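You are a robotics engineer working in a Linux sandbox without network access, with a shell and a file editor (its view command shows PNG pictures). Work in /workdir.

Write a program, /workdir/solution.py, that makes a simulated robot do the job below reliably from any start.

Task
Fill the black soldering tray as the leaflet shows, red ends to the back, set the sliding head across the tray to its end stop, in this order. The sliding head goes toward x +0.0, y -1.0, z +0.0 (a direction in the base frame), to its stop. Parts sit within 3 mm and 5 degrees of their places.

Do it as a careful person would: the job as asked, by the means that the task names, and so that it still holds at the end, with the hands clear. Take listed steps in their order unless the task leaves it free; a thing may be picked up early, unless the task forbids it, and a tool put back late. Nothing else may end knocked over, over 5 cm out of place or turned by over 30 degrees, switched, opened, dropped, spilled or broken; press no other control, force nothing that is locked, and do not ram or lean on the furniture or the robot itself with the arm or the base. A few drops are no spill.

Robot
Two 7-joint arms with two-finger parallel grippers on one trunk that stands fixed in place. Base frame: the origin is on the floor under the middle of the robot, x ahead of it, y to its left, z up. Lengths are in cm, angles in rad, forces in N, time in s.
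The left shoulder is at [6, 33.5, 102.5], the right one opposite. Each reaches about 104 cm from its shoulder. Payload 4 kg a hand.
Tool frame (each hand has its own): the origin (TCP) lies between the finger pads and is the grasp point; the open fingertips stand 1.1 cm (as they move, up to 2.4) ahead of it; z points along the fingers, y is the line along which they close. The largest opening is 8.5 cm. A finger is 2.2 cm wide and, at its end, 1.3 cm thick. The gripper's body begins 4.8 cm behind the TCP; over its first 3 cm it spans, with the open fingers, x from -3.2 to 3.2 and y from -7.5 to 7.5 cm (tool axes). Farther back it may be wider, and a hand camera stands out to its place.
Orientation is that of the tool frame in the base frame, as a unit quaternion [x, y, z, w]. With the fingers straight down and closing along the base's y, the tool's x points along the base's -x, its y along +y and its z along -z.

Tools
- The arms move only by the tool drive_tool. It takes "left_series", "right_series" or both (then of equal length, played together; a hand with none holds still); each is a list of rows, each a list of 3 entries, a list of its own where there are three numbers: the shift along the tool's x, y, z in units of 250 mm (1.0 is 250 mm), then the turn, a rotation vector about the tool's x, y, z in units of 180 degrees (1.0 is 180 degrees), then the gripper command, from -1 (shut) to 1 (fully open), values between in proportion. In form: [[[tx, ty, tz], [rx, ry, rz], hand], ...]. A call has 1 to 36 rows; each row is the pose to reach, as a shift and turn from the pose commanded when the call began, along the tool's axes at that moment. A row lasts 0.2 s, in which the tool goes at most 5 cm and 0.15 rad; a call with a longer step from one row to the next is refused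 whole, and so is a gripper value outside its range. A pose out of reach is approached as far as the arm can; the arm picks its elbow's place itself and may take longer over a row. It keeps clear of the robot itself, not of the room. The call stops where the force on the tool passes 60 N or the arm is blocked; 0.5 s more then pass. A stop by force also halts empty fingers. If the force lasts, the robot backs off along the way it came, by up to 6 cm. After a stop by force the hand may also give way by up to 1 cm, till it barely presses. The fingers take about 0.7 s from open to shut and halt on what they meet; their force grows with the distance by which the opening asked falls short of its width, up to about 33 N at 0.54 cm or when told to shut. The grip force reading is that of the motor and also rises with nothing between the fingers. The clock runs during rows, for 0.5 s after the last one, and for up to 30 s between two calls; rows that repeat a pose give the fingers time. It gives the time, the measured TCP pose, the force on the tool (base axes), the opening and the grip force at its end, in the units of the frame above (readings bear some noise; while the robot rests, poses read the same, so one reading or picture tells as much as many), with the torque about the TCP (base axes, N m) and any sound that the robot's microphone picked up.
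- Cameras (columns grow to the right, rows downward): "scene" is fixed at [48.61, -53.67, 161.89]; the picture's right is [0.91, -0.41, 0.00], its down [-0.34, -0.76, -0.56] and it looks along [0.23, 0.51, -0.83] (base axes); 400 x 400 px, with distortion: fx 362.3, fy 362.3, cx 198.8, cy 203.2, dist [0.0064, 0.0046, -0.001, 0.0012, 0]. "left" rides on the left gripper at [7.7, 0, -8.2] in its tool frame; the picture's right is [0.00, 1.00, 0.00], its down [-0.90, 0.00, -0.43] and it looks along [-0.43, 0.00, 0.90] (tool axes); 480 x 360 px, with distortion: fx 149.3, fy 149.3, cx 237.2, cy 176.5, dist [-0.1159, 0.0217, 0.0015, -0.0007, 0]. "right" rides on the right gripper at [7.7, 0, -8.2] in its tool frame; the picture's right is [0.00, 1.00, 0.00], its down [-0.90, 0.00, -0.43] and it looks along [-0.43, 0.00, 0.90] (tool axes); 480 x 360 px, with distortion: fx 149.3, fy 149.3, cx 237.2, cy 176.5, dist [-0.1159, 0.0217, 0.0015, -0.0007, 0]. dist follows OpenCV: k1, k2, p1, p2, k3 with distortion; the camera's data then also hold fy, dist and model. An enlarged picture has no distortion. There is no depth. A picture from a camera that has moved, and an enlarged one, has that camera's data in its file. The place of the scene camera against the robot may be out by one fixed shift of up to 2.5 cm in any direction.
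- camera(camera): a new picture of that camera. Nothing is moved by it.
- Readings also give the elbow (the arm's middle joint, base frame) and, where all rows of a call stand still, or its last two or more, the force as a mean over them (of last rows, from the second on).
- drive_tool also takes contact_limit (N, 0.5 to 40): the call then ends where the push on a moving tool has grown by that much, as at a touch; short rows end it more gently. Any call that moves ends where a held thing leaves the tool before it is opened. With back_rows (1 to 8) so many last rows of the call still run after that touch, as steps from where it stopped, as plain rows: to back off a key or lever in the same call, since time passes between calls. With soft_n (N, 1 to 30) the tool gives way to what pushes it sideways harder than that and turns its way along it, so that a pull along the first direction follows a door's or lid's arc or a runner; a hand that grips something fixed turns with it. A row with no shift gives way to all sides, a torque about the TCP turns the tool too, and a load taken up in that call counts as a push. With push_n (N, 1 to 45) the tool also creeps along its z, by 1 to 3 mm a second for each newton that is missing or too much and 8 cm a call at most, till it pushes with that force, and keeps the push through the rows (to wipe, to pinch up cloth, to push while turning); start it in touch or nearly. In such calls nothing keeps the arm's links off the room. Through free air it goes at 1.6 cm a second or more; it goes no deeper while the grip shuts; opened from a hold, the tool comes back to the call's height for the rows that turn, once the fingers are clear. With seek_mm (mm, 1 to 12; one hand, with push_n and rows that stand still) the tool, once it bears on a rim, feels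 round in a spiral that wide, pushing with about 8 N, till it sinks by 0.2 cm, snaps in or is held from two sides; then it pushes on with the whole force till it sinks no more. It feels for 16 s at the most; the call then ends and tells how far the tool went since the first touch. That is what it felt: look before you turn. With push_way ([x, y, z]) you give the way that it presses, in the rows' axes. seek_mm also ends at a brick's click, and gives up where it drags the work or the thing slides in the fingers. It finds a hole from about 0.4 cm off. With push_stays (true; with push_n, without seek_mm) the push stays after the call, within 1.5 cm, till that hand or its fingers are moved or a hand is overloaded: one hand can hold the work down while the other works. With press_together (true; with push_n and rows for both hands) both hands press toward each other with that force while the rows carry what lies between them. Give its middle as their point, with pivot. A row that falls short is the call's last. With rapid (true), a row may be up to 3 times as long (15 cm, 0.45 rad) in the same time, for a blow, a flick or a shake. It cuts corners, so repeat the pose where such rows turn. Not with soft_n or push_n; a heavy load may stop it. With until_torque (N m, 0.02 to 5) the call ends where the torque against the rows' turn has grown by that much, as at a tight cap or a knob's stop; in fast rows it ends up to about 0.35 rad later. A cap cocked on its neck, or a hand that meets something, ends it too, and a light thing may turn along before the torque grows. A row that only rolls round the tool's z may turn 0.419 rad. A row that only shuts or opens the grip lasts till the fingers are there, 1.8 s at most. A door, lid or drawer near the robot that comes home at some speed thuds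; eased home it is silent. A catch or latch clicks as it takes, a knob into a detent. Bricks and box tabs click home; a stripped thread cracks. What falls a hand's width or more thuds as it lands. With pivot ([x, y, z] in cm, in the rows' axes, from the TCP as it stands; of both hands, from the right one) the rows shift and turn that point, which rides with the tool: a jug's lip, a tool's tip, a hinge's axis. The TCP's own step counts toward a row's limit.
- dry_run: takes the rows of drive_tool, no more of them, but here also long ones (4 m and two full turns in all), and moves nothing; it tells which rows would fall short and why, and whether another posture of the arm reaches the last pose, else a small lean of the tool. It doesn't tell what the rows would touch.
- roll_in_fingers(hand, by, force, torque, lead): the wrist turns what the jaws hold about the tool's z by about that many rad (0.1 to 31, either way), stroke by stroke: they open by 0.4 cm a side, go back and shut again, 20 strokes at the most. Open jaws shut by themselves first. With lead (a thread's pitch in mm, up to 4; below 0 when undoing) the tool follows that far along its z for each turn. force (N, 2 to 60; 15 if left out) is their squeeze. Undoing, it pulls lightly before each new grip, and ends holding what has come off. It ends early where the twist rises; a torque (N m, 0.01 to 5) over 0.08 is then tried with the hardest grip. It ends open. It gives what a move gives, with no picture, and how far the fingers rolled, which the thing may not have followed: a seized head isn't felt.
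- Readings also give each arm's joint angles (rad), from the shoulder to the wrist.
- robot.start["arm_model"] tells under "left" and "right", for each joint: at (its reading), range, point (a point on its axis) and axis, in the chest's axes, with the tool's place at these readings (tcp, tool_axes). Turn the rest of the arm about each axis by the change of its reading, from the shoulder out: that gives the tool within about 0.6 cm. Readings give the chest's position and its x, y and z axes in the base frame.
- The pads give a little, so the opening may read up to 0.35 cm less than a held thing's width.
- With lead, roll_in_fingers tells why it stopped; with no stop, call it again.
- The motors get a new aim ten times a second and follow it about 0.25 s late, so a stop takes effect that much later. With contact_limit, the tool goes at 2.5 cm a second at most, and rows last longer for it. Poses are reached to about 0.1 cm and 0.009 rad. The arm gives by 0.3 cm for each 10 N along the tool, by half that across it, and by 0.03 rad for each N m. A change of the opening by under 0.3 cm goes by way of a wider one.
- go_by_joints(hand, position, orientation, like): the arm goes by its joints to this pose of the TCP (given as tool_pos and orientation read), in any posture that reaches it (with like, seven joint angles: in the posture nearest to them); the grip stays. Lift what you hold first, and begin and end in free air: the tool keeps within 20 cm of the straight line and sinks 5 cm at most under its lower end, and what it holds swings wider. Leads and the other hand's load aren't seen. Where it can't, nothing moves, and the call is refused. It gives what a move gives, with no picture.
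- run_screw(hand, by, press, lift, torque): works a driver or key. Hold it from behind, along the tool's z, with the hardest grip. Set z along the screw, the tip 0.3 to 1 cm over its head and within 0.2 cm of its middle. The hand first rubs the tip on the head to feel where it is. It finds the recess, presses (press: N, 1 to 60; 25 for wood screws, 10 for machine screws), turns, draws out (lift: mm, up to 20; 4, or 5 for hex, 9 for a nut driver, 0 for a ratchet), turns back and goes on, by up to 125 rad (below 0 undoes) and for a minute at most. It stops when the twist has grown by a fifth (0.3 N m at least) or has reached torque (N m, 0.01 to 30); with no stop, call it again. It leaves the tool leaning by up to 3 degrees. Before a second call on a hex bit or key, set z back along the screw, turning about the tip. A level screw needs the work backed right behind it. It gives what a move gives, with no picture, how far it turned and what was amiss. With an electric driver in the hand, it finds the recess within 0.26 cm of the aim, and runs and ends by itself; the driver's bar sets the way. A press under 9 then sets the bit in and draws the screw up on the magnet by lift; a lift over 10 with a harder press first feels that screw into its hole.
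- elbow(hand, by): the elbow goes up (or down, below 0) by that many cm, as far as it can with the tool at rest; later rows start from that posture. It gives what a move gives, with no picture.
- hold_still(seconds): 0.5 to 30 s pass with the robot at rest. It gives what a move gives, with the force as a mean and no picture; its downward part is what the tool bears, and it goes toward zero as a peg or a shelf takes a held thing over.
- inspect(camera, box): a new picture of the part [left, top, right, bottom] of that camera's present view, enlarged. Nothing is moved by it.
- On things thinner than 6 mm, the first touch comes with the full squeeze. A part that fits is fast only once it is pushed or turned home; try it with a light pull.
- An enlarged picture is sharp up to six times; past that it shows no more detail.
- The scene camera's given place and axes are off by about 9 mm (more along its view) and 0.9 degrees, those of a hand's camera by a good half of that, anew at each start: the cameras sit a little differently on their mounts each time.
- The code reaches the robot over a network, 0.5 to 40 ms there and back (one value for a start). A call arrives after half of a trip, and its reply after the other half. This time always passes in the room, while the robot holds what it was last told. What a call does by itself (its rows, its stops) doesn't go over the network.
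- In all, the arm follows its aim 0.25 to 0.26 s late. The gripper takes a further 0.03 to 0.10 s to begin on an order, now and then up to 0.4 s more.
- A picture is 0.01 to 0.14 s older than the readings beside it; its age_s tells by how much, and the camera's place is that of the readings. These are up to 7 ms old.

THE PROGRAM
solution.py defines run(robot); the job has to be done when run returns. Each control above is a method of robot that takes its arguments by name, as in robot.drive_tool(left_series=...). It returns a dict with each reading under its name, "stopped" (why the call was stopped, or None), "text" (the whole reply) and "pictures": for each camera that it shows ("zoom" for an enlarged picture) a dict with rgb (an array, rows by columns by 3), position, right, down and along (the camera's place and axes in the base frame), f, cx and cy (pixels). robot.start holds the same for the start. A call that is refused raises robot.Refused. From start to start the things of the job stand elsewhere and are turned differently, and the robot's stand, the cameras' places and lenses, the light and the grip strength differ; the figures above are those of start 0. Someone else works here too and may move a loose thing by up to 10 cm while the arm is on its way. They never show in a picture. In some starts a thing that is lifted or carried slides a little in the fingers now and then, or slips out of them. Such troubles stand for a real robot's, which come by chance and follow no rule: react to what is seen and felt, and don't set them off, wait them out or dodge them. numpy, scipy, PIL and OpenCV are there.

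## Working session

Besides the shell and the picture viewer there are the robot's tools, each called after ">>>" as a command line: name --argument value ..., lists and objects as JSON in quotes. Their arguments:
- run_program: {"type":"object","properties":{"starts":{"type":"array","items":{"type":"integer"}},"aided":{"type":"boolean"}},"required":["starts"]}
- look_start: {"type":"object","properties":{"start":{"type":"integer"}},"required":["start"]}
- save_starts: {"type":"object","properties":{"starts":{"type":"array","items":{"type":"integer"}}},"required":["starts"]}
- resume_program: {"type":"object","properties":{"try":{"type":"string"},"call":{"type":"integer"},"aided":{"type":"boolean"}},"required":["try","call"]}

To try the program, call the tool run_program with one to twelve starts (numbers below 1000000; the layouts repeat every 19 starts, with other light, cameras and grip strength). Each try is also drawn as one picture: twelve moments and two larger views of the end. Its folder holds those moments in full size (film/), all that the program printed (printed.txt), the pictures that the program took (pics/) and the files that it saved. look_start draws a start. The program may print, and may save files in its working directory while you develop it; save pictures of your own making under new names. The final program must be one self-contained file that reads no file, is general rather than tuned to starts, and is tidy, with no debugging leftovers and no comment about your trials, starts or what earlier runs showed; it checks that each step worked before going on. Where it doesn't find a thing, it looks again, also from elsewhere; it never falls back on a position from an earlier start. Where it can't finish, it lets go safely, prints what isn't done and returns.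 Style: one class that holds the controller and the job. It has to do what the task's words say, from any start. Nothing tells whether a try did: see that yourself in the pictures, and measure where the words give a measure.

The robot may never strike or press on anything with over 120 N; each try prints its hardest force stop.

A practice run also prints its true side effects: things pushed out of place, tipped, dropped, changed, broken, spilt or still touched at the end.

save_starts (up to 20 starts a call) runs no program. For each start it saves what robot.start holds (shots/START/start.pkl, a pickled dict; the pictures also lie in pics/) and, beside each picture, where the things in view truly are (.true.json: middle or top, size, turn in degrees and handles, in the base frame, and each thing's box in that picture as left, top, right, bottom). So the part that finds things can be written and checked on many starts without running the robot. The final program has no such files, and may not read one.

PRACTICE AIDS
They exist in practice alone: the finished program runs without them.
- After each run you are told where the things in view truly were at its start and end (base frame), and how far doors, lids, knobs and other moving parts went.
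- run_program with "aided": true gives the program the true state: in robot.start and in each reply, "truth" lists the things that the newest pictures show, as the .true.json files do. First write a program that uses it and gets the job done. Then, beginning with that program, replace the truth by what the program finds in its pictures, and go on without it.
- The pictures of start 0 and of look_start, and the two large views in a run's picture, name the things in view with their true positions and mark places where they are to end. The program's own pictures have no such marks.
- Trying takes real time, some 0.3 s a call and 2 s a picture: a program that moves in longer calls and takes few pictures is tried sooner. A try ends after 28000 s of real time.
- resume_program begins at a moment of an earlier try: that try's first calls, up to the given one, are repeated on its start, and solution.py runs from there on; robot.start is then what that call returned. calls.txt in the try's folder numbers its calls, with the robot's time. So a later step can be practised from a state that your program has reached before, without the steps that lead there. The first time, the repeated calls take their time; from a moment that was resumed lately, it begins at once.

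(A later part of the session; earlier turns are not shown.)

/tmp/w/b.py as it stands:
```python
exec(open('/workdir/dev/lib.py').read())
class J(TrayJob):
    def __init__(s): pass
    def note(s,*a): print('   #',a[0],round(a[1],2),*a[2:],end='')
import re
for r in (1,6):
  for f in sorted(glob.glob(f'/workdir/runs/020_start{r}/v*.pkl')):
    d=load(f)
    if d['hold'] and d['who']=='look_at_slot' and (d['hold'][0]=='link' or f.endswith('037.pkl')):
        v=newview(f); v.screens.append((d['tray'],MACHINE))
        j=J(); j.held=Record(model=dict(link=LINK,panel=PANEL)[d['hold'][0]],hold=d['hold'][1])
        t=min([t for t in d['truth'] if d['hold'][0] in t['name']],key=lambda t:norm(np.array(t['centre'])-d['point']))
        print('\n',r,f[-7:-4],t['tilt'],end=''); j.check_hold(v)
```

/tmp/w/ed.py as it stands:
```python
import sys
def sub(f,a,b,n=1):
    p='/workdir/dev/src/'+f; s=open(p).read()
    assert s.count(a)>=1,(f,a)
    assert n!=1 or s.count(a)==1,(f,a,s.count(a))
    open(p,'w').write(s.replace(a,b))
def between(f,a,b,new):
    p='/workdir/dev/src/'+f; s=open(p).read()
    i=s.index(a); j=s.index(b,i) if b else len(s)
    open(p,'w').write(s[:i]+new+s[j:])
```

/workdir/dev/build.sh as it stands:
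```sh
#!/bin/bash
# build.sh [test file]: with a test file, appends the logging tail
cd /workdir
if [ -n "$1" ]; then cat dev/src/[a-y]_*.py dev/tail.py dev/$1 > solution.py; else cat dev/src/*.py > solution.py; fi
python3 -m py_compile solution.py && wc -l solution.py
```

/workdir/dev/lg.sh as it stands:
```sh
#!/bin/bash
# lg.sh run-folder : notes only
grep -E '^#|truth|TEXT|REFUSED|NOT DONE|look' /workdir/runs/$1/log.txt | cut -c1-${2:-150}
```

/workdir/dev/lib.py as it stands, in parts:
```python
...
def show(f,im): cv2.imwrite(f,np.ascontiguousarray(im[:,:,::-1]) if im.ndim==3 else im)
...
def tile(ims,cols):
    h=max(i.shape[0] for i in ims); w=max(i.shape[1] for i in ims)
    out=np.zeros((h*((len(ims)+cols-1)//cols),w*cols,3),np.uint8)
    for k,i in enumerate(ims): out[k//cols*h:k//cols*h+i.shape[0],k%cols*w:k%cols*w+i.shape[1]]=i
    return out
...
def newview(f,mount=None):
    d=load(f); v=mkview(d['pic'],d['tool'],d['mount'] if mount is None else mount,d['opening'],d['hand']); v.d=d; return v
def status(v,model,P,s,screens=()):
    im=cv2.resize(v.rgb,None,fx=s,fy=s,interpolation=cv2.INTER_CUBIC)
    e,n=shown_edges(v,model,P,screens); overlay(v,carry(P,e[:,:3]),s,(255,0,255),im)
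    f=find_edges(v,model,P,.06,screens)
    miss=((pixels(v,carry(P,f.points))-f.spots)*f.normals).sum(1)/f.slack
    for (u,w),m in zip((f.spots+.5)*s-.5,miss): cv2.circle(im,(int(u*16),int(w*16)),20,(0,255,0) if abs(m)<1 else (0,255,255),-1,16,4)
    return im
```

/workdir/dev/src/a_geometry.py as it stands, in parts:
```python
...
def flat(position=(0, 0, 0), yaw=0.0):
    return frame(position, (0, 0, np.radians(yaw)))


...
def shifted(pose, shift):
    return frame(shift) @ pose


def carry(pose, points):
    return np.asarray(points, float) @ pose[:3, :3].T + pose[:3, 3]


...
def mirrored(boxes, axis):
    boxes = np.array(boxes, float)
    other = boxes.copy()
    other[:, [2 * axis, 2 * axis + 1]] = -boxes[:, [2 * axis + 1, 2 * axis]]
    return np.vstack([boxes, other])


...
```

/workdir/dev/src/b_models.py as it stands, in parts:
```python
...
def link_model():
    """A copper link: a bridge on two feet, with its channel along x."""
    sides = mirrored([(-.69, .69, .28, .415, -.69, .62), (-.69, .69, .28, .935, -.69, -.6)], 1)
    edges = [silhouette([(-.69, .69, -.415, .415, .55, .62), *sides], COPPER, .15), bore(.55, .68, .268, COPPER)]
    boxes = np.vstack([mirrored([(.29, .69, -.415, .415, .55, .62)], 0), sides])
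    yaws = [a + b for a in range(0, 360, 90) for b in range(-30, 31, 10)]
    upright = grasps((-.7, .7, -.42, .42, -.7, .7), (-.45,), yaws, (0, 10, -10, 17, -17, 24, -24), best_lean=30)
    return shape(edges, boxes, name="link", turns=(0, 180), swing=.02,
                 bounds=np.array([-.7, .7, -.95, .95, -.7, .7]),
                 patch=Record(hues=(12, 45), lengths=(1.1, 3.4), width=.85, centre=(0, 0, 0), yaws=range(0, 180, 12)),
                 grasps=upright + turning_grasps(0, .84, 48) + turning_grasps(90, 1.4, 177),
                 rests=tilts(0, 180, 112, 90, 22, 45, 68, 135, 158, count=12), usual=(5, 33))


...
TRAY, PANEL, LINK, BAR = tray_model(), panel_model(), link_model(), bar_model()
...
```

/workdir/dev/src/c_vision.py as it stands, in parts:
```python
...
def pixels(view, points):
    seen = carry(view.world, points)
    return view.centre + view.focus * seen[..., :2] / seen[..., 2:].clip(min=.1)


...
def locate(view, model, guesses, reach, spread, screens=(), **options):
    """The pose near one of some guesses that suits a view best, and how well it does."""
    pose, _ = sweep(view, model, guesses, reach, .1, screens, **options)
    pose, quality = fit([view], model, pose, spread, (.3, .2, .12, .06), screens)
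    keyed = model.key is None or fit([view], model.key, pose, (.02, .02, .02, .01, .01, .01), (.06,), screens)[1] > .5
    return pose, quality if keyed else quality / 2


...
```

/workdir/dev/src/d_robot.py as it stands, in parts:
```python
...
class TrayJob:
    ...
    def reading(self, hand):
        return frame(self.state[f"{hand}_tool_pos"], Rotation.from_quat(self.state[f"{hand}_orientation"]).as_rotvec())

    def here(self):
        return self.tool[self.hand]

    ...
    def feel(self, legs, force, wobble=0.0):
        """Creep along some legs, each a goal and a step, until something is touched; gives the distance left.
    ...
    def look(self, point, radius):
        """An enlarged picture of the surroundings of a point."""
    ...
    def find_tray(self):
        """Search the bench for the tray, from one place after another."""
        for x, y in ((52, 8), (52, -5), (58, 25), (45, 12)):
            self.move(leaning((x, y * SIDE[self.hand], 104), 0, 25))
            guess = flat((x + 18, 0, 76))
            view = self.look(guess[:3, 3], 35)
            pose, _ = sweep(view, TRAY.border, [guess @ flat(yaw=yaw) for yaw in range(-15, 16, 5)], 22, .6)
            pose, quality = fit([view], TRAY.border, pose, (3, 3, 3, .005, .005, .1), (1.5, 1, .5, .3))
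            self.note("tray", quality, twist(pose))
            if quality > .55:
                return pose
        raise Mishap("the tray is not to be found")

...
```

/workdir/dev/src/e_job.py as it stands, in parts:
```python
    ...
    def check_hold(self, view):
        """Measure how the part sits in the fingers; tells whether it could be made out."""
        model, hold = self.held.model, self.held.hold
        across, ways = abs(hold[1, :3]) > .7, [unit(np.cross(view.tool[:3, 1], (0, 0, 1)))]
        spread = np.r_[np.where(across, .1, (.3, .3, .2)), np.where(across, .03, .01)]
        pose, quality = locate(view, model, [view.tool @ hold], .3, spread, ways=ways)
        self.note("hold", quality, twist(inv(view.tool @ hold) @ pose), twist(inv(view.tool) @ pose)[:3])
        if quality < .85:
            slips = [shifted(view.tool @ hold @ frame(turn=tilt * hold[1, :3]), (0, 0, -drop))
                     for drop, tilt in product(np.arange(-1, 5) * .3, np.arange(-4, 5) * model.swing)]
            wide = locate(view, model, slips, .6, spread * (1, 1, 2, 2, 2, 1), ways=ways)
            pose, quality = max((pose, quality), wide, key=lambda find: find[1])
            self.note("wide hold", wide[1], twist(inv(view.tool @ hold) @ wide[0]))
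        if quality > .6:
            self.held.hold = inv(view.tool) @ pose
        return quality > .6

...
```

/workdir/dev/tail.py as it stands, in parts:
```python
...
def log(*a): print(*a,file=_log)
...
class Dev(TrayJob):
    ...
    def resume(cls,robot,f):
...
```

View /tmp/w/a.png

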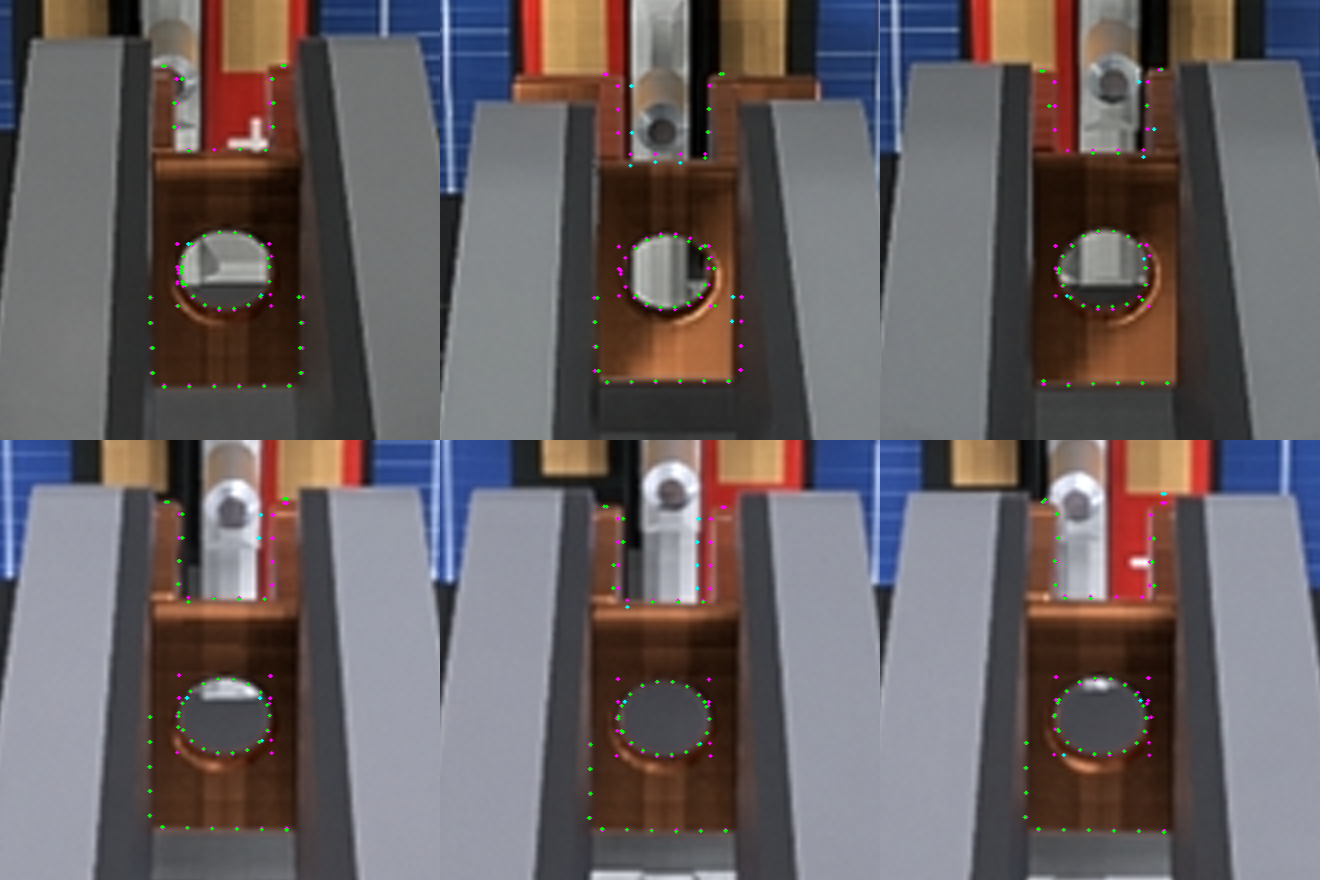

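```bash
cd /workdir/dev; cat > /tmp/w/e1.py <<'EOF'
exec(open('/tmp/w/ed.py').read())
B,C,D,E='b_models.py','c_vision.py','d_robot.py','e_job.py'
sub(B,'''    sides = mirrored([(-.69, .69, .28, .415, -.69, .62), (-.69, .69, .28, .935, -.69, -.6)], 1)''','''    sides = mirrored([(-.69, .69, .28, .415, -.69, .56), (-.69, .69, .28, .935, -.69, -.6)], 1)''')
sub(B,'''np.vstack([mirrored([(.29, .69, -.415, .415, .55, .62)], 0), sides])''','''np.vstack([mirrored(mirrored([(.29, .69, 0, .415, .55, .62), (0, .69, .275, .415, .55, .62)], 0), 1), sides])''')
sub(E,'''        if quality > .6:
            self.held.hold = inv(view.tool) @ pose
        return quality > .6''','''        if quality > .55:
            self.held.hold = inv(view.tool) @ pose
        return quality > .55''')
EOF
python3 /tmp/w/e1.py; python3 /tmp/w/b.py | cut -c1-200 | head -14; ./build.sh t_full.py
```

```text
 1 037 5   # hold 0.85 [ 0.032 -0.018 -0.223 -0.001 -0.052  0.001] [0.014 0.018 1.933]
 1 056 0   # hold 0.91 [ 0.061  0.014 -0.006  0.005  0.007 -0.001] [-0.155  0.014  2.147]
 1 060 3   # hold 0.67 [ 0.159  0.005 -0.347  0.001 -0.028  0.001] [-0.013 -0.005  2.565]   # wide hold 0.64 [ 0.008 -0.004 -0.701 -0.    -0.062  0.001]
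 1 061 3   # hold 0.74 [-0.141 -0.026 -0.319 -0.003 -0.027 -0.006] [-0.059  0.021  2.645]   # wide hold 0.87 [-0.25  -0.031 -0.589 -0.016 -0.065 -0.003]
 1 065 2   # hold 0.84 [-0.037  0.014  0.008  0.005  0.019 -0.001] [-0.04   0.014  2.111]   # wide hold 0.84 [-0.034  0.014 -0.005  0.009  0.029  0.   ]
 1 069 0   # hold 0.86 [-0.02   0.013  0.008  0.005  0.003 -0.001] [-0.115  0.013  2.18 ]
 1 073 1   # hold 0.89 [ 0.056  0.028 -0.022  0.01   0.011 -0.002] [-0.194  0.028  2.168]
 1 077 1   # hold 0.83 [-0.095  0.01   0.018  0.002  0.015  0.001] [0.012 0.01  2.138]   # wide hold 0.81 [-0.112  0.011  0.052  0.006  0.02   0.001]
 1 084 6   # hold 0.44 [-0.356 -0.218 -0.279 -0.007  0.018 -0.003] [ 0.158 -0.218  2.507]   # wide hold 0.53 [ 0.078  0.005 -1.131  0.007 -0.084  0.002]
 1 094 0   # hold 0.88 [ 0.017  0.015 -0.002  0.002  0.011  0.002] [-0.12   0.015  2.176]
 1 098 0   # hold 0.73 [ 0.021  0.    -0.13   0.002 -0.009  0.001] [-0.11  -0.     2.311]   # wide hold 0.65 [-0.092 -0.005 -0.353 -0.002  0.005  0.001]
 1 105 1   # hold 0.61 [-0.05  -0.021 -0.164 -0.01  -0.01  -0.007] [-0.164  0.021  2.317]   # wide hold 0.76 [-0.167 -0.028 -0.395 -0.025  0.002 -0.006]
 6 053 0   # hold 0.91 [-0.049 -0.021  0.024 -0.003 -0.001  0.001] [-0.149  0.021  2.134]
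1137 solution.py
```

>>> run_program --starts '[6,1]' --aided true

```text
start 6: the program ran to its end; ended at 1242 s after 476 calls; force stops 0; side effects: none; picture: runs/021_start6/film.png
truly, at the start (base frame, cm): red-ended solar panel middle [55.1, 23.9, 75.5], turned 179.0 degrees; red-ended solar panel middle [55.0, 17.2, 75.5], turned -179.0 degrees; red-ended solar panel middle [54.9, 10.5, 75.5], turned 0.0 degrees; red-ended solar panel middle [54.8, 3.8, 75.5], turned 178.0 degrees; red-ended solar panel middle [54.7, -2.9, 75.5], turned -2.0 degrees; red-ended solar panel middle [54.6, -9.6, 75.5], turned 179.0 degrees; red-ended solar panel middle [54.5, -16.3, 75.5], turned 177.0 degrees; red-ended solar panel middle [54.5, -23.0, 75.5], turned -1.0 degrees; copper link middle [61.0, 28.5, 74.7], turned 9.0 degrees; copper link middle [67.6, 34.0, 74.7], turned 6.0 degrees; copper link middle [71.9, 36.0, 74.7], turned 1.0 degrees; hold-down bar middle [73.8, -29.8, 74.6], turned 1.0 degrees; hold-down bar middle [67.7, -39.2, 74.6], turned -3.0 degrees; sliding head middle [76.1, 21.0, 85.6], slid to 0.0 (shut 0.0, open 41.0); long panel board middle [54.8, 0.4, 74.7], turned -91.0 degrees; red test lead middle [59.5, 47.8, 74.3]
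truly, at the end (base frame, cm): red-ended solar panel middle [67.4, -5.1, 76.1], turned -180.0 degrees; red-ended solar panel middle [73.6, 1.1, 76.1], turned -180.0 degrees; red-ended solar panel middle [67.3, 1.1, 76.1], turned 180.0 degrees; red-ended solar panel middle [73.7, 7.2, 76.1], turned 180.0 degrees; red-ended solar panel middle [67.4, -11.3, 76.1], turned -180.0 degrees; red-ended solar panel middle [73.7, -5.1, 76.1], turned 180.0 degrees; red-ended solar panel middle [73.7, -11.3, 76.1], turned -179.0 degrees; red-ended solar panel middle [67.3, 7.3, 76.1], turned 180.0 degrees; copper link middle [69.9, 28.4, 74.7], turned 89.0 degrees; copper link middle [70.5, 7.3, 77.0], turned -90.0 degrees; copper link middle [65.4, 34.7, 74.7], turned 90.0 degrees; copper link middle [65.6, 31.0, 74.7], turned -90.0 degrees; hold-down bar middle [73.8, -29.8, 74.6], turned 1.0 degrees; hold-down bar middle [67.7, -39.2, 74.6], turned -3.0 degrees; sliding head middle [76.1, 21.0, 85.6], slid to 0.03 (shut 0.0, open 41.0); yellow test lead middle [68.5, 47.8, 74.3]
truly, parts that move: sliding head slides from 0 (shut) to 410 (open) mm: 0 at the start, 0 to 0.3 on the way, 0.3 at the end
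NOT DONE a link would not go into its place

start 1: the program ran to its end; ended at 782 s after 299 calls; force stops 0; side effects: none; picture: runs/021_start1/film.png
truly, at the start (base frame, cm): red-ended solar panel middle [57.5, 29.0, 75.5], turned 179.0 degrees; red-ended solar panel middle [57.5, 22.3, 75.5], turned -179.0 degrees; red-ended solar panel middle [57.4, 15.6, 75.5], turned 0.0 degrees; red-ended solar panel middle [57.3, 8.9, 75.5], turned 178.0 degrees; red-ended solar panel middle [57.3, 2.2, 75.5], turned -2.0 degrees; red-ended solar panel middle [57.2, -4.5, 75.5], turned 179.0 degrees; red-ended solar panel middle [57.1, -11.2, 75.5], turned 177.0 degrees; red-ended solar panel middle [57.0, -17.9, 75.5], turned -1.0 degrees; copper link middle [64.9, 31.8, 74.7], turned -13.0 degrees; copper link middle [68.4, 31.8, 74.7], turned -23.0 degrees; copper link middle [72.9, 33.5, 74.7], turned -14.0 degrees; copper link middle [88.3, 27.8, 74.7], turned -17.0 degrees; hold-down bar middle [72.2, -31.2, 74.6], turned -2.0 degrees; hold-down bar middle [70.7, -37.6, 74.6], turned -11.0 degrees; sliding head middle [76.1, 21.0, 85.6], slid to 0.0 (shut 0.0, open 41.0); long panel board middle [57.3, 5.6, 74.7], turned -91.0 degrees
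truly, at the end (base frame, cm): red-ended solar panel middle [67.3, 1.1, 76.1], turned -180.0 degrees; red-ended solar panel middle [67.3, -5.1, 76.1], turned 180.0 degrees; red-ended solar panel middle [67.4, 7.3, 76.1], turned 180.0 degrees; red-ended solar panel middle [73.7, 7.3, 76.1], turned -180.0 degrees; red-ended solar panel middle [67.4, -11.2, 76.1], turned 180.0 degrees; red-ended solar panel middle [73.7, 1.1, 76.1], turned -180.0 degrees; red-ended solar panel middle [73.7, -5.1, 76.1], turned 180.0 degrees; red-ended solar panel middle [73.7, -11.3, 76.1], turned 180.0 degrees; copper link middle [76.6, 30.6, 74.7], turned -90.0 degrees; copper link middle [68.4, 31.7, 74.7], turned -24.0 degrees; copper link middle [73.3, 7.0, 77.0], turned 27.0 degrees; copper link middle [70.4, 7.4, 77.0], turned -90.0 degrees; hold-down bar middle [72.2, -31.2, 74.6], turned -2.0 degrees; hold-down bar middle [70.7, -37.6, 74.6], turned -11.0 degrees; sliding head middle [76.1, 20.9, 85.6], slid to 0.04 (shut 0.0, open 41.0); yellow test lead middle [77.5, 47.8, 74.3]
truly, parts that move: sliding head slides from 0 (shut) to 410 (open) mm: 0 at the start, 0 to 0.4 on the way, 0.4 at the end
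NOT DONE a link would not go into its place
```

```bash
cd /workdir; dev/lg.sh 021_start6 150 | awk '/identify link/{f=1} f' | grep -vE 'look .* (notice|survey)' | head -90; ls runs/021_start6/state*
```

```text
# identify link 0.987 [77.903 36.288 74.87   0.012  0.008 -2.367]
# identify link 0.971 [71.978 35.932 74.934  0.01  -0.004 -3.118]
# identify link 0.857 [67.71  33.93  74.5    0.008  0.018 -3.035]
# identify link 0.841 [61.115 28.68  73.959 -0.345 -1.029 -2.697]
# PLAN left link [67.71 33.93 74.5 ] cost 9.749 room 0.9 att [  3. -20.   6.] 0.84 2.0 [-0.02 -0.05  4.2 ]
  [155] look 52 sight left [67.7 33.9 74.5] r=4.1
   truth  link [67.6, 34.0, 74.7] 6.0 0
# sight 0.851 [-0.035 -0.026 -0.181  0.006 -0.005 -0.   ]
  [161] look 53 look_at_slot left [70.5  7.3 79.2] r=4.4
   truth  link [70.3, 7.6, 80.5] -90.0 0
# local tray 0.946 [ 0.281 -0.267 -0.079 -0.    -0.     0.002]
# hold 0.662 [ 0.018 -0.003 -0.015 -0.001  0.005  0.003] [-0.279 -0.003  2.328]
# wide hold 0.738 [ 0.091 -0.003 -0.259 -0.     0.036  0.002]
# INSERT link wobble 0 left 0.49
  [165] look 54 look_at_slot left [70.5  7.3 79.2] r=4.4
   truth  link [70.4, 7.1, 80.6] -90.0 2
# local tray 1.0 [ 0.071  0.012  0.09  -0.    -0.    -0.002]
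# hold 0.776 [-0.029  0.019  0.07   0.004 -0.007 -0.001] [-0.382  0.016  2.474]
# wide hold 0.772 [-0.041  0.018  0.102  0.011 -0.006 -0.001]
# INSERT link wobble 0.1 left -0.007
  [170] look 55 look_at_slot left [70.5  7.3 75.8] r=4.4
   truth  link [70.5, 7.3, 77.0] -90.0 0
# local tray 1.0 [ 0.024 -0.009  0.048  0.    -0.    -0.001]
# SEATED link 0.588 0.053 [-0.021 -0.001  0.038  0.001  0.001 -0.014]
# identify link 0.86 [70.892  7.363 74.481  1.492 -0.044  0.01 ]
# PLAN left link [71.978 35.932 74.934] cost 9.793 room 0.9 att [  0. -20.   1.] 0.84 2.0 [-0.028  0.01   4.2  ]
  [175] look 58 sight left [72.  35.9 74.9] r=4.1
   truth  link [71.9, 36.0, 74.7] 1.0 0
# sight 0.78 [ 0.113 -0.149 -0.113 -0.002 -0.007  0.003]
# resight 0.816 [ 0.125 -0.149 -0.148 -0.003 -0.012 -0.   ]
  [181] look 59 look_at_slot left [70.4  7.3 79.2] r=4.4
   truth  link [70.2, 7.3, 80.1] -90.0 0
# local tray 0.978 [ 0.292 -0.026  0.147 -0.    -0.     0.002]
# hold 0.629 [ 0.021  0.005 -0.096 -0.     0.01  -0.001] [-0.322  0.005  2.325]
# wide hold 0.567 [ 0.256  0.003 -0.823  0.003  0.088 -0.001]
# INSERT link wobble 0 left 1.467
  [185] look 60 look_at_slot left [70.5  7.3 79.2] r=4.4
   truth  link [70.5, 7.3, 80.3] -90.0 0
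# local tray 0.957 [-0.01   0.018  0.041 -0.    -0.     0.002]
# hold 0.532 [ 0.029  0.003 -0.089  0.002  0.008  0.001] [-0.379  0.009  2.399]
# wide hold 0.481 [ 0.382 -0.004 -0.82  -0.003 -0.145  0.002]
# ASIDE [70.459 31.03  74.607] tilt 0.0 att [-19.  -0. -90.]
# identify link 0.855 [70.496 30.824 74.8    0.004 -0.004  1.577]
# PLAN left link [70.496 30.824 74.8  ] cost 8.981 room 0.9 att [-20.  -0. -90.] 0.84 2.0 [-0.002 -0.022  4.2  ]
  [194] look 63 sight left [70.5 30.8 74.8] r=4.1
   truth  link [70.4, 30.8, 74.7] -90.0 0
# sight 0.878 [-0.006  0.079  0.064 -0.003  0.007 -0.007]
  [200] look 64 look_at_slot left [70.5  7.3 79.2] r=4.4
   truth  link [70.4, 7.3, 80.1] -90.0 2
# local tray 1.0 [ 0.104  0.03  -0.059 -0.    -0.    -0.003]
# hold 0.662 [-0.001  0.002 -0.195  0.001  0.008 -0.001] [-0.348  0.002  2.436]
# wide hold 0.705 [ 0.072  0.002 -0.432  0.001  0.028 -0.001]
# INSERT link wobble 0 left 1.606
  [204] look 65 look_at_slot left [70.5  7.4 79.2] r=4.4
   truth  link [70.5, 7.4, 80.4] -90.0 2
# local tray 0.933 [ 0.053 -0.085  0.04  -0.    -0.     0.002]
# hold 0.708 [ 0.016 -0.001 -0.046 -0.001 -0.006  0.001] [-0.527  0.002  2.673]
# wide hold 0.754 [ 0.122  0.004 -0.338  0.004  0.007  0.   ]
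# INSERT link wobble 0.1 left 1.117
  [208] look 66 look_at_slot left [70.5  7.3 79.2] r=4.4
   truth  link [70.5, 7.2, 80.8] -90.0 2
# local tray 1.0 [ 0.005 -0.023  0.055 -0.    -0.    -0.004]
# hold 0.557 [-0.034  0.002  0.123  0.003 -0.016 -0.001] [-0.649  0.008  2.81 ]
# wide hold 0.678 [ 0.028  0.002  0.007  0.008 -0.044 -0.001]
# INSERT link wobble 0.15 left 1.021
  [213] look 67 look_at_slot left [70.5  7.3 79.2] r=4.4
   truth  link [70.5, 7.1, 80.9] -90.0 0
# local tray 0.982 [-0.037 -0.01  -0.021 -0.     0.    -0.003]
# hold 0.571 [-0.024  0.012  0.078  0.002 -0.008 -0.   ] [-0.695  0.02   2.836]
# wide hold 0.673 [-0.008  0.011  0.111  0.005 -0.056  0.001]
  [215] look 68 look_at_slot left [70.4  7.3 79.2] r=4.4
   truth  link [70.6, 7.2, 80.7] -90.0 3
# local tray 0.917 [-0.089 -0.071 -0.023 -0.     0.     0.001]
# hold 0.617 [ 0.013 -0.006 -0.013  0.001  0.003  0.001] [-0.715  0.012  2.807]
# wide hold 0.643 [ 0.298 -0.011 -0.77  -0.001 -0.121  0.001]
# ASIDE [70.418 30.818 74.864] tilt 0.212 att [-31.  -1. -90.]
# identify link 0.829 [70.481 30.494 74.753 -0.001 -0.007  1.568]
# PLAN left link [70.481 30.494 74.753] cost 8.967 room 0.9 att [-20.  -0. -90.] 0.84 2.0 [-0.022 -0.017  4.2  ]
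  [224] look 71 sight left [70.5 30.5 74.8] r=4.1
   truth  link [70.4, 30.3, 74.7] -91.0 0
# sight 0.879 [-0.132  0.094  0.012  0.003  0.005 -0.014]
  [230] look 72 look_at_slot left [70.4  7.3 79.2] r=4.4
   truth  link [70.2, 7.2, 80.0] -90.0 1
# local tray 1.0 [ 0.282  0.085  0.15  -0.    -0.     0.001]
# hold 0.492 [-0.109  0.007 -0.09   0.003  0.005 -0.001] [-0.23   0.007  2.398]
# wide hold 0.467 [ 0.298  0.016 -1.105  0.001 -0.058  0.   ]
# ASIDE [70.387 30.363 74.764] tilt 0.134 att [-20.   0. -91.]
# identify link 0.792 [70.277 30.053 74.822 -0.002 -0.001  1.565]
# PLAN left link [70.277 30.053 74.822] cost 8.95 room 0.9 att [-20.  -0. -90.] 0.84 2.0 [-0.009  0.004  4.2  ]
  [239] look 75 sight left [70.3 30.1 74.8] r=4.1
runs/021_start6/state104.pkl
runs/021_start6/state117.pkl
runs/021_start6/state131.pkl
runs/021_start6/state146.pkl
runs/021_start6/state25.pkl
runs/021_start6/state53.pkl
runs/021_start6/state65.pkl
runs/021_start6/state78.pkl
runs/021_start6/state90.pkl
```

```bash
cd /workdir; dev/lg.sh 021_start1 150 | grep -E 'MISHAP|TEXT|wide' | head; dev/lg.sh 021_start1 150 | awk '/identify link/{f=1} f' | grep -vE 'look .* (notice|survey)' | head -120
```

```text
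     TEXT stopped in row 8 (left hand): the held thing left the tool; the commanded pose is now the measured one
# MISHAP a part slipped out of the fingers
# wide hold 0.78 [-0.104  0.012  0.06  -0.001  0.015 -0.001]
     TEXT stopped in row 8 (left hand): the held thing left the tool; the commanded pose is now the measured one
# wide hold 0.333 [ 0.098 -0.145 -1.092 -0.096 -0.138 -0.001]
# wide hold 0.84 [-0.057 -0.01  -0.091  0.001 -0.015  0.001]
# MISHAP a link could not be gripped
# MISHAP a link could not be gripped
     TEXT stopped in row 3 (left hand): the held thing left the tool; the commanded pose is now the measured one
# MISHAP a part slipped out of the fingers
# identify link 0.905 [72.879 33.429 74.902  0.006  0.011  2.906]
# identify link 1.0 [68.32  31.597 74.446 -0.526 -2.521  1.427]
# identify link 0.739 [64.875 31.708 74.428  0.025  0.019  2.919]
# identify link 0.925 [88.003 27.958 75.082 -0.02  -0.     2.845]
# PLAN left link [64.875 31.708 74.428] cost 9.563 room 0.9 att [ -5. -18. -13.] 0.84 2.0 [0.078 0.047 4.199]
  [159] look 55 sight left [64.9 31.7 74.4] r=4.1
   truth  link [64.9, 31.8, 74.7] -13.0 0
# sight 0.756 [-0.017 -0.086  0.074 -0.006  0.    -0.008]
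# resight 0.756 [-0.017 -0.086  0.074 -0.006  0.    -0.008]
     TEXT stopped in row 8 (left hand): the held thing left the tool; the commanded pose is now the measured one
# MISHAP a part slipped out of the fingers
# identify link 0.977 [65.565 31.661 74.867  0.658  2.394  1.505]
# PLAN left link [72.879 33.429 74.902] cost 9.604 room 0.9 att [ -5. -19. -13.] 0.84 2.0 [0.022 0.03  4.2  ]
  [168] look 58 sight left [72.9 33.4 74.9] r=4.1
   truth  link [72.9, 33.5, 74.7] -14.0 0
# sight 0.724 [ 0.105 -0.034 -0.319  0.002 -0.001 -0.   ]
# resight 0.736 [ 0.127 -0.033 -0.404  0.002 -0.009 -0.006]
  [174] look 59 look_at_slot left [70.4  7.2 79.3] r=4.4
   truth  link [70.3, 7.1, 80.3] -90.0 1
# local tray 1.0 [ 0.123  0.153  0.107 -0.    -0.    -0.002]
# hold 0.78 [-0.1    0.012  0.047 -0.     0.015 -0.001] [-0.221  0.012  2.298]
# wide hold 0.78 [-0.104  0.012  0.06  -0.001  0.015 -0.001]
# INSERT link wobble 0 left 0.027
     TEXT stopped in row 8 (left hand): the held thing left the tool; the commanded pose is now the measured one
  [178] look 60 look_at_slot left [70.4  7.2 75.9] r=4.4
   truth  link [72.9, 7.1, 77.0] 57.0 90
# local tray 1.0 [0.177 0.001 0.086 0.    0.    0.003]
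# SEATED link 0.238 0.143 [-0.    -0.087  0.011 -0.015 -0.001 -0.052]
# identify link 0.938 [73.045  6.969 76.937  1.995 -0.386  2.134]
# identify link 0.581 [70.858 -5.713 75.142 -1.821 -1.272  1.386]
# PLAN left link [88.003 27.958 75.082] cost 12.38 room 0.9 att [-15. -17. -15.] 0.84 1.8 [-1.227  1.083  3.868]
  [184] look 64 sight left [88.  28.  75.1] r=4.1
   truth  link [88.3, 27.8, 74.7] -17.0 0
# sight 0.952 [-0.327  0.19  -0.382  0.001 -0.019 -0.018]
  [190] look 65 look_at_slot left [70.4  7.2 79.2] r=4.4
   truth  link [70.4, 7.2, 79.4] -89.0 13
# local tray 0.933 [ 0.166  0.138  0.175 -0.    -0.     0.001]
# hold 0.388 [-0.16  -0.272 -0.247 -0.004 -0.005 -0.001] [ 0.524 -0.272  2.767]
# wide hold 0.333 [ 0.098 -0.145 -1.092 -0.096 -0.138 -0.001]
# ASIDE [76.483 30.878 74.649] tilt 0.0 att [-18.   0. -90.]
# identify link 0.891 [76.426 30.934 74.84  -0.008 -0.008 -1.573]
# PLAN left link [76.426 30.934 74.84 ] cost 9.019 room 0.9 att [-21.   0. -90.] 0.84 2.0 [0.001 0.043 4.2  ]
  [199] look 68 sight left [76.4 30.9 74.8] r=4.1
   truth  link [76.5, 31.1, 74.7] -90.0 0
# sight 0.908 [-0.169  0.1   -0.103  0.005  0.006  0.001]
  [205] look 69 look_at_slot left [70.4  7.2 79.2] r=4.4
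   truth  link [70.4, 7.1, 80.0] -90.0 0
# local tray 1.0 [ 0.094  0.287  0.292  0.    -0.     0.001]
# hold 0.816 [-0.039 -0.012 -0.006  0.002 -0.001  0.001] [-0.323  0.012  2.253]
# wide hold 0.84 [-0.057 -0.01  -0.091  0.001 -0.015  0.001]
# INSERT link wobble 0 left 0.3
  [209] look 70 look_at_slot left [70.4  7.2 75.9] r=4.4
   truth  link [70.5, 7.3, 77.0] -90.0 0
# local tray 0.967 [0.039 0.202 0.111 0.    0.    0.002]
# SEATED link 0.475 0.121 [ 0.036  0.072  0.04  -0.02   0.007  0.013]
# identify link 0.745 [70.82   7.277 75.33  -1.242  1.182 -1.283]
# PLAN left link [65.565 31.661 74.867] cost 26.42 room -0.005 att [-19.  13.  61.] 1.4 2.6 [0.788 2.561 3.235]
  [214] look 73 sight left [65.6 31.7 74.9] r=4.1
   truth  link [65.5, 31.6, 74.7] -30.0 113
# sight 0.851 [-0.031 -0.075  0.13  -0.013 -0.008 -0.06 ]
# MISHAP a link could not be gripped
# identify link 0.977 [65.553 31.607 74.956  0.65   2.387  1.495]
# PLAN left link [65.553 31.607 74.956] cost 25.961 room 0.071 att [-9.  7. 61.] 1.4 2.6 [0.49  0.663 4.118]
  [222] look 76 sight left [65.6 31.6 75. ] r=4.1
   truth  link [65.5, 31.6, 74.7] -30.0 113
# sight 0.8 [ 0.074 -0.241 -0.026  0.005 -0.009 -0.017]
# MISHAP a link could not be gripped
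# identify link 0.977 [65.427 31.661 74.866  0.673  2.377  1.508]
# PLAN left link [65.427 31.661 74.866] cost 26.653 room 0.435 att [ 38. -20.  59.] 1.4 2.6 [-1.349 -2.542  3.059]
  [231] look 79 sight left [65.4 31.7 74.9] r=4.1
   truth  link [65.6, 31.6, 74.7] -31.0 113
# sight 1.0 [-0.234 -0.175  0.11   0.    -0.01  -0.029]
# ASIDE [65.489 34.896 74.649] tilt 103.971 att [ -0. -55.  -0.]
     TEXT stopped in row 3 (left hand): the held thing left the tool; the commanded pose is now the measured one
# MISHAP a part slipped out of the fingers
# identify link 0.875 [65.396 30.077 74.393 -0.212 -2.49   1.706]
# PLAN left link [68.32  31.597 74.446] cost 23.78 room 0.492 att [  -2.    1. -113.] 1.4 2.6 [0.041 1.669 3.854]
  [240] look 82 sight left [68.3 31.6 74.4] r=4.1
   truth  link [68.4, 31.7, 74.7] -24.0 0
# sight 0.75 [ 0.111 -0.22   0.179 -0.002  0.003  0.053]
# resight 0.913 [ 0.143 -0.445 -0.162 -2.516  0.047 -0.01 ]
# PLAN left link [68.152 31.571 74.911] cost 18.289 room 0.801 att [-29.  14.  68.] 1.4 2.6 [0.947 2.003 3.568]
  [243] look 83 sight left [68.2 31.6 74.9] r=4.1
   truth  link [68.4, 31.7, 74.7] -24.0 0
# sight 0.978 [-0.195 -0.215  0.682  0.001  0.007 -0.039]
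# PLAN left link [68.579 32.11  74.634] cost 17.644 room 0.9 att [-24.   9.  68.] 1.4 2.6 [0.654 1.71  3.78 ]
  [245] look 84 sight left [68.6 32.1 74.6] r=4.1
   truth  link [68.4, 31.7, 74.7] -24.0 0
# sight 0.756 [-0.018 -0.063 -0.051  0.001  0.005 -0.008]
# resight 0.956 [-0.024  0.119 -0.549 -2.513  0.017  0.012]
# PLAN left link [68.398 31.604 74.799] cost 18.308 room 0.726 att [ -19.    6. -111.] 1.4 2.6 [0.454 1.355 3.949]
  [248] look 85 sight left [68.4 31.6 74.8] r=4.1
   truth  link [68.4, 31.7, 74.7] -24.0 0
# sight 0.898 [-0.008  0.745 -0.477  0.002  0.001 -0.05 ]
# PLAN left link [65.396 30.077 74.393] cost 25.174 room 0.321 att [12. -1. 80.] 1.4 2.6 [-0.091 -0.877  4.107]
  [251] look 86 sight left [65.4 30.1 74.4] r=4.1
   truth  link [65.5, 30.1, 74.7] -10.0 113
# sight 1.0 [-0.044 -0.344 -0.158 -0.008 -0.008  0.01 ]
# ASIDE [65.489 34.896 74.649] tilt 69.575 att [-30.   0.  90.]
# identify link 0.958 [65.464 34.248 75.037 -0.008 -2.619  1.703]
# PLAN left link [65.464 34.248 75.037] cost 19.947 room 0.836 att [  9.   1. -91.] 1.4 2.6 [0.041 1.009 4.077]
  [263] look 89 sight left [65.5 34.2 75. ] r=4.1
   truth  link [65.4, 34.2, 74.7] -1.0 113
# sight 0.848 [ 0.068  0.356  0.062 -0.004 -0.004  0.016]
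# ASIDE [65.489 34.896 74.649] tilt 49.971 att [-55.   0. -90.]
# identify link 0.701 [65.478 35.683 74.36   0.022 -0.027  3.116]
# PLAN left link [65.478 35.683 74.36 ] cost 9.787 room 0.9 att [  0. -19.  -2.] 0.84 2.0 [ 0.057 -0.074  4.199]
  [275] look 92 sight left [65.5 35.7 74.4] r=4.1
   truth  link [65.6, 35.7, 74.7] -1.0 0
# sight 0.744 [0.131 0.098 0.144 0.009 0.006 0.005]
# resight 0.778 [0.124 0.094 0.178 0.016 0.008 0.003]
  [281] look 93 look_at_slot left [70.4  7.2 79.3] r=4.4
   truth  link [70.3, 7.4, 80.6] -90.0 1
# local tray 1.0 [ 0.21  -0.156 -0.068 -0.    -0.     0.002]
# hold 0.774 [-0.057  0.001 -0.026 -0.002  0.011  0.001] [-0.265  0.001  2.301]
# wide hold 0.75 [-0.023  0.006 -0.128 -0.004  0.004  0.   ]
# INSERT link wobble 0 left 1.53
  [285] look 94 look_at_slot left [70.5  7.2 79.3] r=4.4
   truth  link [70.6, 7.1, 80.4] -90.0 0
# local tray 1.0 [ 0.005  0.159  0.136 -0.    -0.     0.002]
```

```bash
cd /workdir; L=runs/021_start1/log.txt; awk '/look 59 /,/look 60 /' $L | cut -c1-200;  awk '/look 55 /,/look 56 /' $L | cut -c1-200; awk '/look 79 /,/look 80 /' $L | cut -c1-200; cat > /tmp/w/a.py <<'EOF'
exec(open('/workdir/dev/lib.py').read())
ims=[]
for r,k in ((1,51),(1,52),(1,55),(1,58),(1,70),(6,55),(6,58),(1,82)):
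    v=newview(f'/workdir/runs/021_start{r}/v{k:03d}.pkl')
    t=min([t for t in v.d['truth'] if 'link' in t['name']],key=lambda t:norm(np.array(t['centre'])-v.d['point']))
    P, quality = locate(v, LINK, [flat(t['centre'],t['yaw'])], 1, (.3,.3,.2,.02,.02,.1))
    print(r,k,v.d['who'],quality)
    c=pixels(v,P[:3,3]).astype(int)
    s=3
    im=status(v,LINK,P,s)
    r=55*s
    cx,cy=c*s
    ims+= [im[max(0,cy-r):cy+r,cx-r:cx+r]]
show('/tmp/w/a.png',tile(ims,4))
EOF
python3 /tmp/w/a.py
```

```text
  [174] look 59 look_at_slot left [70.4  7.2 79.3] r=4.4
   truth  link [70.3, 7.1, 80.3] -90.0 1
# local tray 1.0 [ 0.123  0.153  0.107 -0.    -0.    -0.002]
# hold 0.78 [-0.1    0.012  0.047 -0.     0.015 -0.001] [-0.221  0.012  2.298]
# wide hold 0.78 [-0.104  0.012  0.06  -0.001  0.015 -0.001]
  [175] t=396.5 drive l n=25 p=[70.53, 8.02, 79.33] F=[-0.9, -0.4, 2.3] w=0.83 g=30.6 q=[0.0, 1.2, -0.5, 0.9, 0.2, 1.1, 1.2] {'contact_limit': 5, 'soft_n': 30} 
# INSERT link wobble 0 left 0.027
  [176] t=397.7 drive l n=1 p=[70.57, 7.86, 79.11] F=[-1.0, -0.2, -0.4] w=1.74 g=10.4 q=[0.0, 1.2, -0.5, 0.9, 0.2, 1.1, 1.2]  
  [177] t=399.8 drive l n=8 p=[70.63, 7.77, 82.17] F=[-0.1, -0.8, -0.5] w=1.29 g=0.1 q=[0.0, 1.1, -0.5, 0.9, 0.2, 1.1, 1.2] {'contact_limit': 12, 'soft_n': 30} stopped in row 8 (left hand): the held t
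     TEXT stopped in row 8 (left hand): the held thing left the tool; the commanded pose is now the measured one
  [178] look 60 look_at_slot left [70.4  7.2 75.9] r=4.4
  [159] look 55 sight left [64.9 31.7 74.4] r=4.1
   truth  link [64.9, 31.8, 74.7] -13.0 0
# sight 0.756 [-0.017 -0.086  0.074 -0.006  0.    -0.008]
# resight 0.756 [-0.017 -0.086  0.074 -0.006  0.    -0.008]
  [160] t=356.4 drive l n=18 p=[64.39, 31.95, 76.67] F=[0.1, 0.8, 0.5] w=1.96 g=0.2 q=[-0.1, 0.8, -0.1, 1.7, -0.1, 0.3, 0.4] {'contact_limit': 4, 'soft_n': 30} 
  [161] t=357.6 drive l n=1 p=[64.42, 31.83, 77.11] F=[0.2, 1.5, 3.6] w=0.88 g=31.1 q=[-0.1, 0.8, -0.1, 1.7, -0.1, 0.3, 0.4]  
  [162] t=359.9 drive l n=9 p=[64.47, 31.85, 80.91] F=[0.0, -0.4, -0.2] w=0.88 g=31.1 q=[-0.1, 0.7, -0.1, 1.7, -0.1, 0.4, 0.4] {'contact_limit': 12, 'soft_n': 30} 
  [163] t=362.4 drive l n=28 p=[63.81, 29.49, 85.19] F=[-0.3, -0.5, 0.9] w=0.0 g=24.8 q=[-0.1, 0.7, -0.1, 1.6, -0.1, 0.5, 0.4]  stopped in row 8 (left hand): the held thing left the tool; the commande
     TEXT stopped in row 8 (left hand): the held thing left the tool; the commanded pose is now the measured one
# MISHAP a part slipped out of the fingers
  [164] t=364.4 drive l n=7 p=[65.4, 32.73, 91.83] F=[-0.5, 0.8, 0.2] w=8.48 g=0.0 q=[0.1, 0.6, 0.1, 1.6, -0.1, 0.7, 0.1]  
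  [165] look 56 survey left [70.5 32.9 73.9] r=15.8
  [231] look 79 sight left [65.4 31.7 74.9] r=4.1
   truth  link [65.6, 31.6, 74.7] -31.0 113
# sight 1.0 [-0.234 -0.175  0.11   0.    -0.01  -0.029]
  [232] t=554.1 drive l n=19 p=[64.88, 30.13, 76.56] F=[-1.0, -0.4, 0.9] w=2.6 g=0.1 q=[0.9, 1.2, 0.9, 1.6, -0.1, 0.5, -1.4] {'contact_limit': 4, 'soft_n': 30} 
  [233] t=555.1 drive l n=1 p=[64.83, 30.05, 76.71] F=[2.1, -1.8, 2.2] w=1.4 g=30.5 q=[0.9, 1.2, 0.9, 1.6, -0.1, 0.5, -1.4]  
  [234] t=557.4 drive l n=9 p=[63.49, 27.69, 79.31] F=[-0.3, -0.5, -0.7] w=1.4 g=0.1 q=[1.0, 1.1, 0.9, 1.6, -0.1, 0.6, -1.4] {'contact_limit': 12, 'soft_n': 30} 
# ASIDE [65.489 34.896 74.649] tilt 103.971 att [ -0. -55.  -0.]
  [235] t=558.6 drive l n=23 p=[63.46, 27.83, 79.34] F=[-0.4, -0.9, 0.8] w=0.0 g=24.6 q=[1.0, 1.1, 0.9, 1.6, -0.1, 0.6, -1.4]  stopped in row 3 (left hand): the held thing left the tool; the commanded
     TEXT stopped in row 3 (left hand): the held thing left the tool; the commanded pose is now the measured one
# MISHAP a part slipped out of the fingers
  [236] t=564.1 drive l n=24 p=[51.41, 25.73, 91.9] F=[-0.6, -0.1, -0.4] w=8.54 g=0.1 q=[0.4, 0.3, 0.3, 2.0, -0.0, 0.5, -0.1]  
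  [237] look 80 survey left [56.5 25.9 73.9] r=15.8
1 51 notice 0.7575757575757576
1 52 notice 0.6197183098591549
1 55 sight 0.7692307692307693
1 58 sight 0.7011494252873564
1 70 look_at_slot 0.48333333333333334
6 55 look_at_slot 0.5294117647058824
6 58 sight 0.8181818181818182
1 82 sight 0.8709677419354839
```

View /tmp/w/a.png

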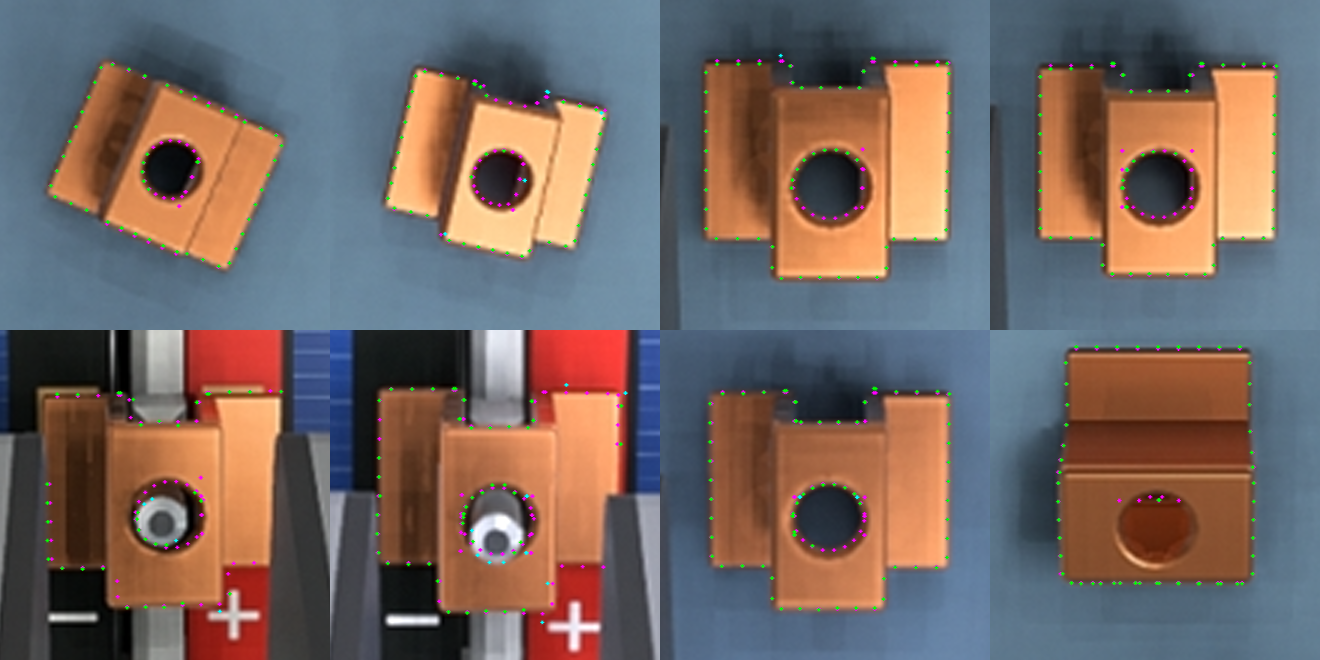

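```bash
cd /workdir; sed -n '172,180p' runs/021_start1/calls.txt | cut -c1-200; ls runs/021_start1/state*; cat > dev/t_x.py <<'EOF'
def run(robot):
    j=Dev.resume(robot,'/workdir/runs/021_start1/'+sorted([f for f in __import__('os').listdir('/workdir/runs/021_start1') if f.startswith('state')],key=lambda f:int(f[5:-4]))[-1])
    j.hand='left'; j.tool['left']=j.reading('left'); j.averaged['left']=1; j.asked['left']=1.29
    p=carry(j.tray,(0,9.3,.5))
    def tr():
        log('   truth',[(t['centre'],t['yaw'],t['tilt']) for t in j.robot.truth if 'link' in t['name'] and t['centre'][1]<15], j.robot.last.get('left_gripper_width'))
    j.look(p,3); tr()
    for k in range(6):
        j.feel([(shifted(j.here(),(0,0,.5)),.5)],12)
        j.look(p,3); tr()
EOF
dev/build.sh t_x.py
```

```text
172 389.6 s drive_tool
173 390.6 s drive_tool
174 390.6 s inspect
175 396.5 s drive_tool
176 397.7 s drive_tool
177 399.8 s drive_tool
178 399.8 s inspect
179 405.3 s drive_tool
180 405.4 s inspect
runs/021_start1/state108.pkl
runs/021_start1/state121.pkl
runs/021_start1/state135.pkl
runs/021_start1/state149.pkl
runs/021_start1/state25.pkl
runs/021_start1/state55.pkl
runs/021_start1/state67.pkl
runs/021_start1/state80.pkl
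runs/021_start1/state94.pkl
1143 solution.py
```

>>> resume_program --try "021_start1" --call 176 --aided true

```text
start 1: the program ran to its end; ended at 399 s after 13 calls; force stops 0; side effects: none; picture: runs/022_start1/film.png
truly, at the start (base frame, cm): red-ended solar panel middle [57.5, 29.0, 75.5], turned 179.0 degrees; red-ended solar panel middle [57.5, 22.3, 75.5], turned -179.0 degrees; red-ended solar panel middle [57.4, 15.6, 75.5], turned 0.0 degrees; red-ended solar panel middle [57.3, 8.9, 75.5], turned 178.0 degrees; red-ended solar panel middle [57.3, 2.2, 75.5], turned -2.0 degrees; red-ended solar panel middle [57.2, -4.5, 75.5], turned 179.0 degrees; red-ended solar panel middle [57.1, -11.2, 75.5], turned 177.0 degrees; red-ended solar panel middle [57.0, -17.9, 75.5], turned -1.0 degrees; copper link middle [64.9, 31.8, 74.7], turned -13.0 degrees; copper link middle [68.4, 31.8, 74.7], turned -23.0 degrees; copper link middle [72.9, 33.5, 74.7], turned -14.0 degrees; copper link middle [88.3, 27.8, 74.7], turned -17.0 degrees; hold-down bar middle [72.2, -31.2, 74.6], turned -2.0 degrees; hold-down bar middle [70.7, -37.6, 74.6], turned -11.0 degrees; sliding head middle [76.1, 21.0, 85.6], slid to 0.0 (shut 0.0, open 41.0); long panel board middle [57.3, 5.6, 74.7], turned -91.0 degrees
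truly, at the end (base frame, cm): red-ended solar panel middle [67.3, 1.1, 76.1], turned 180.0 degrees; red-ended solar panel middle [67.3, -5.1, 76.1], turned 180.0 degrees; red-ended solar panel middle [67.0, 7.3, 76.5], turned -179.0 degrees; red-ended solar panel middle [73.7, 7.2, 76.1], turned -180.0 degrees; red-ended solar panel middle [67.4, -11.3, 76.1], turned 180.0 degrees; red-ended solar panel middle [73.7, 1.1, 76.1], turned 180.0 degrees; red-ended solar panel middle [73.7, -5.1, 76.1], turned 180.0 degrees; red-ended solar panel middle [73.7, -11.3, 76.1], turned 180.0 degrees; copper link middle [68.0, 35.9, 74.7], turned 23.0 degrees; copper link middle [68.4, 31.8, 74.7], turned -23.0 degrees; copper link middle [69.1, 6.4, 77.1], turned -180.0 degrees; copper link middle [88.3, 27.8, 74.7], turned -17.0 degrees; hold-down bar middle [72.2, -31.2, 74.6], turned -2.0 degrees; hold-down bar middle [70.7, -37.6, 74.6], turned -11.0 degrees; sliding head middle [76.1, 21.0, 85.6], slid to 0.0 (shut 0.0, open 41.0); long panel board middle [57.3, 5.6, 74.7], turned -91.0 degrees
truly, parts that move: sliding head slides from 0 (shut) to 410 (open) mm: 0 at the start, 0 to 0 on the way, 0 at the end
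```

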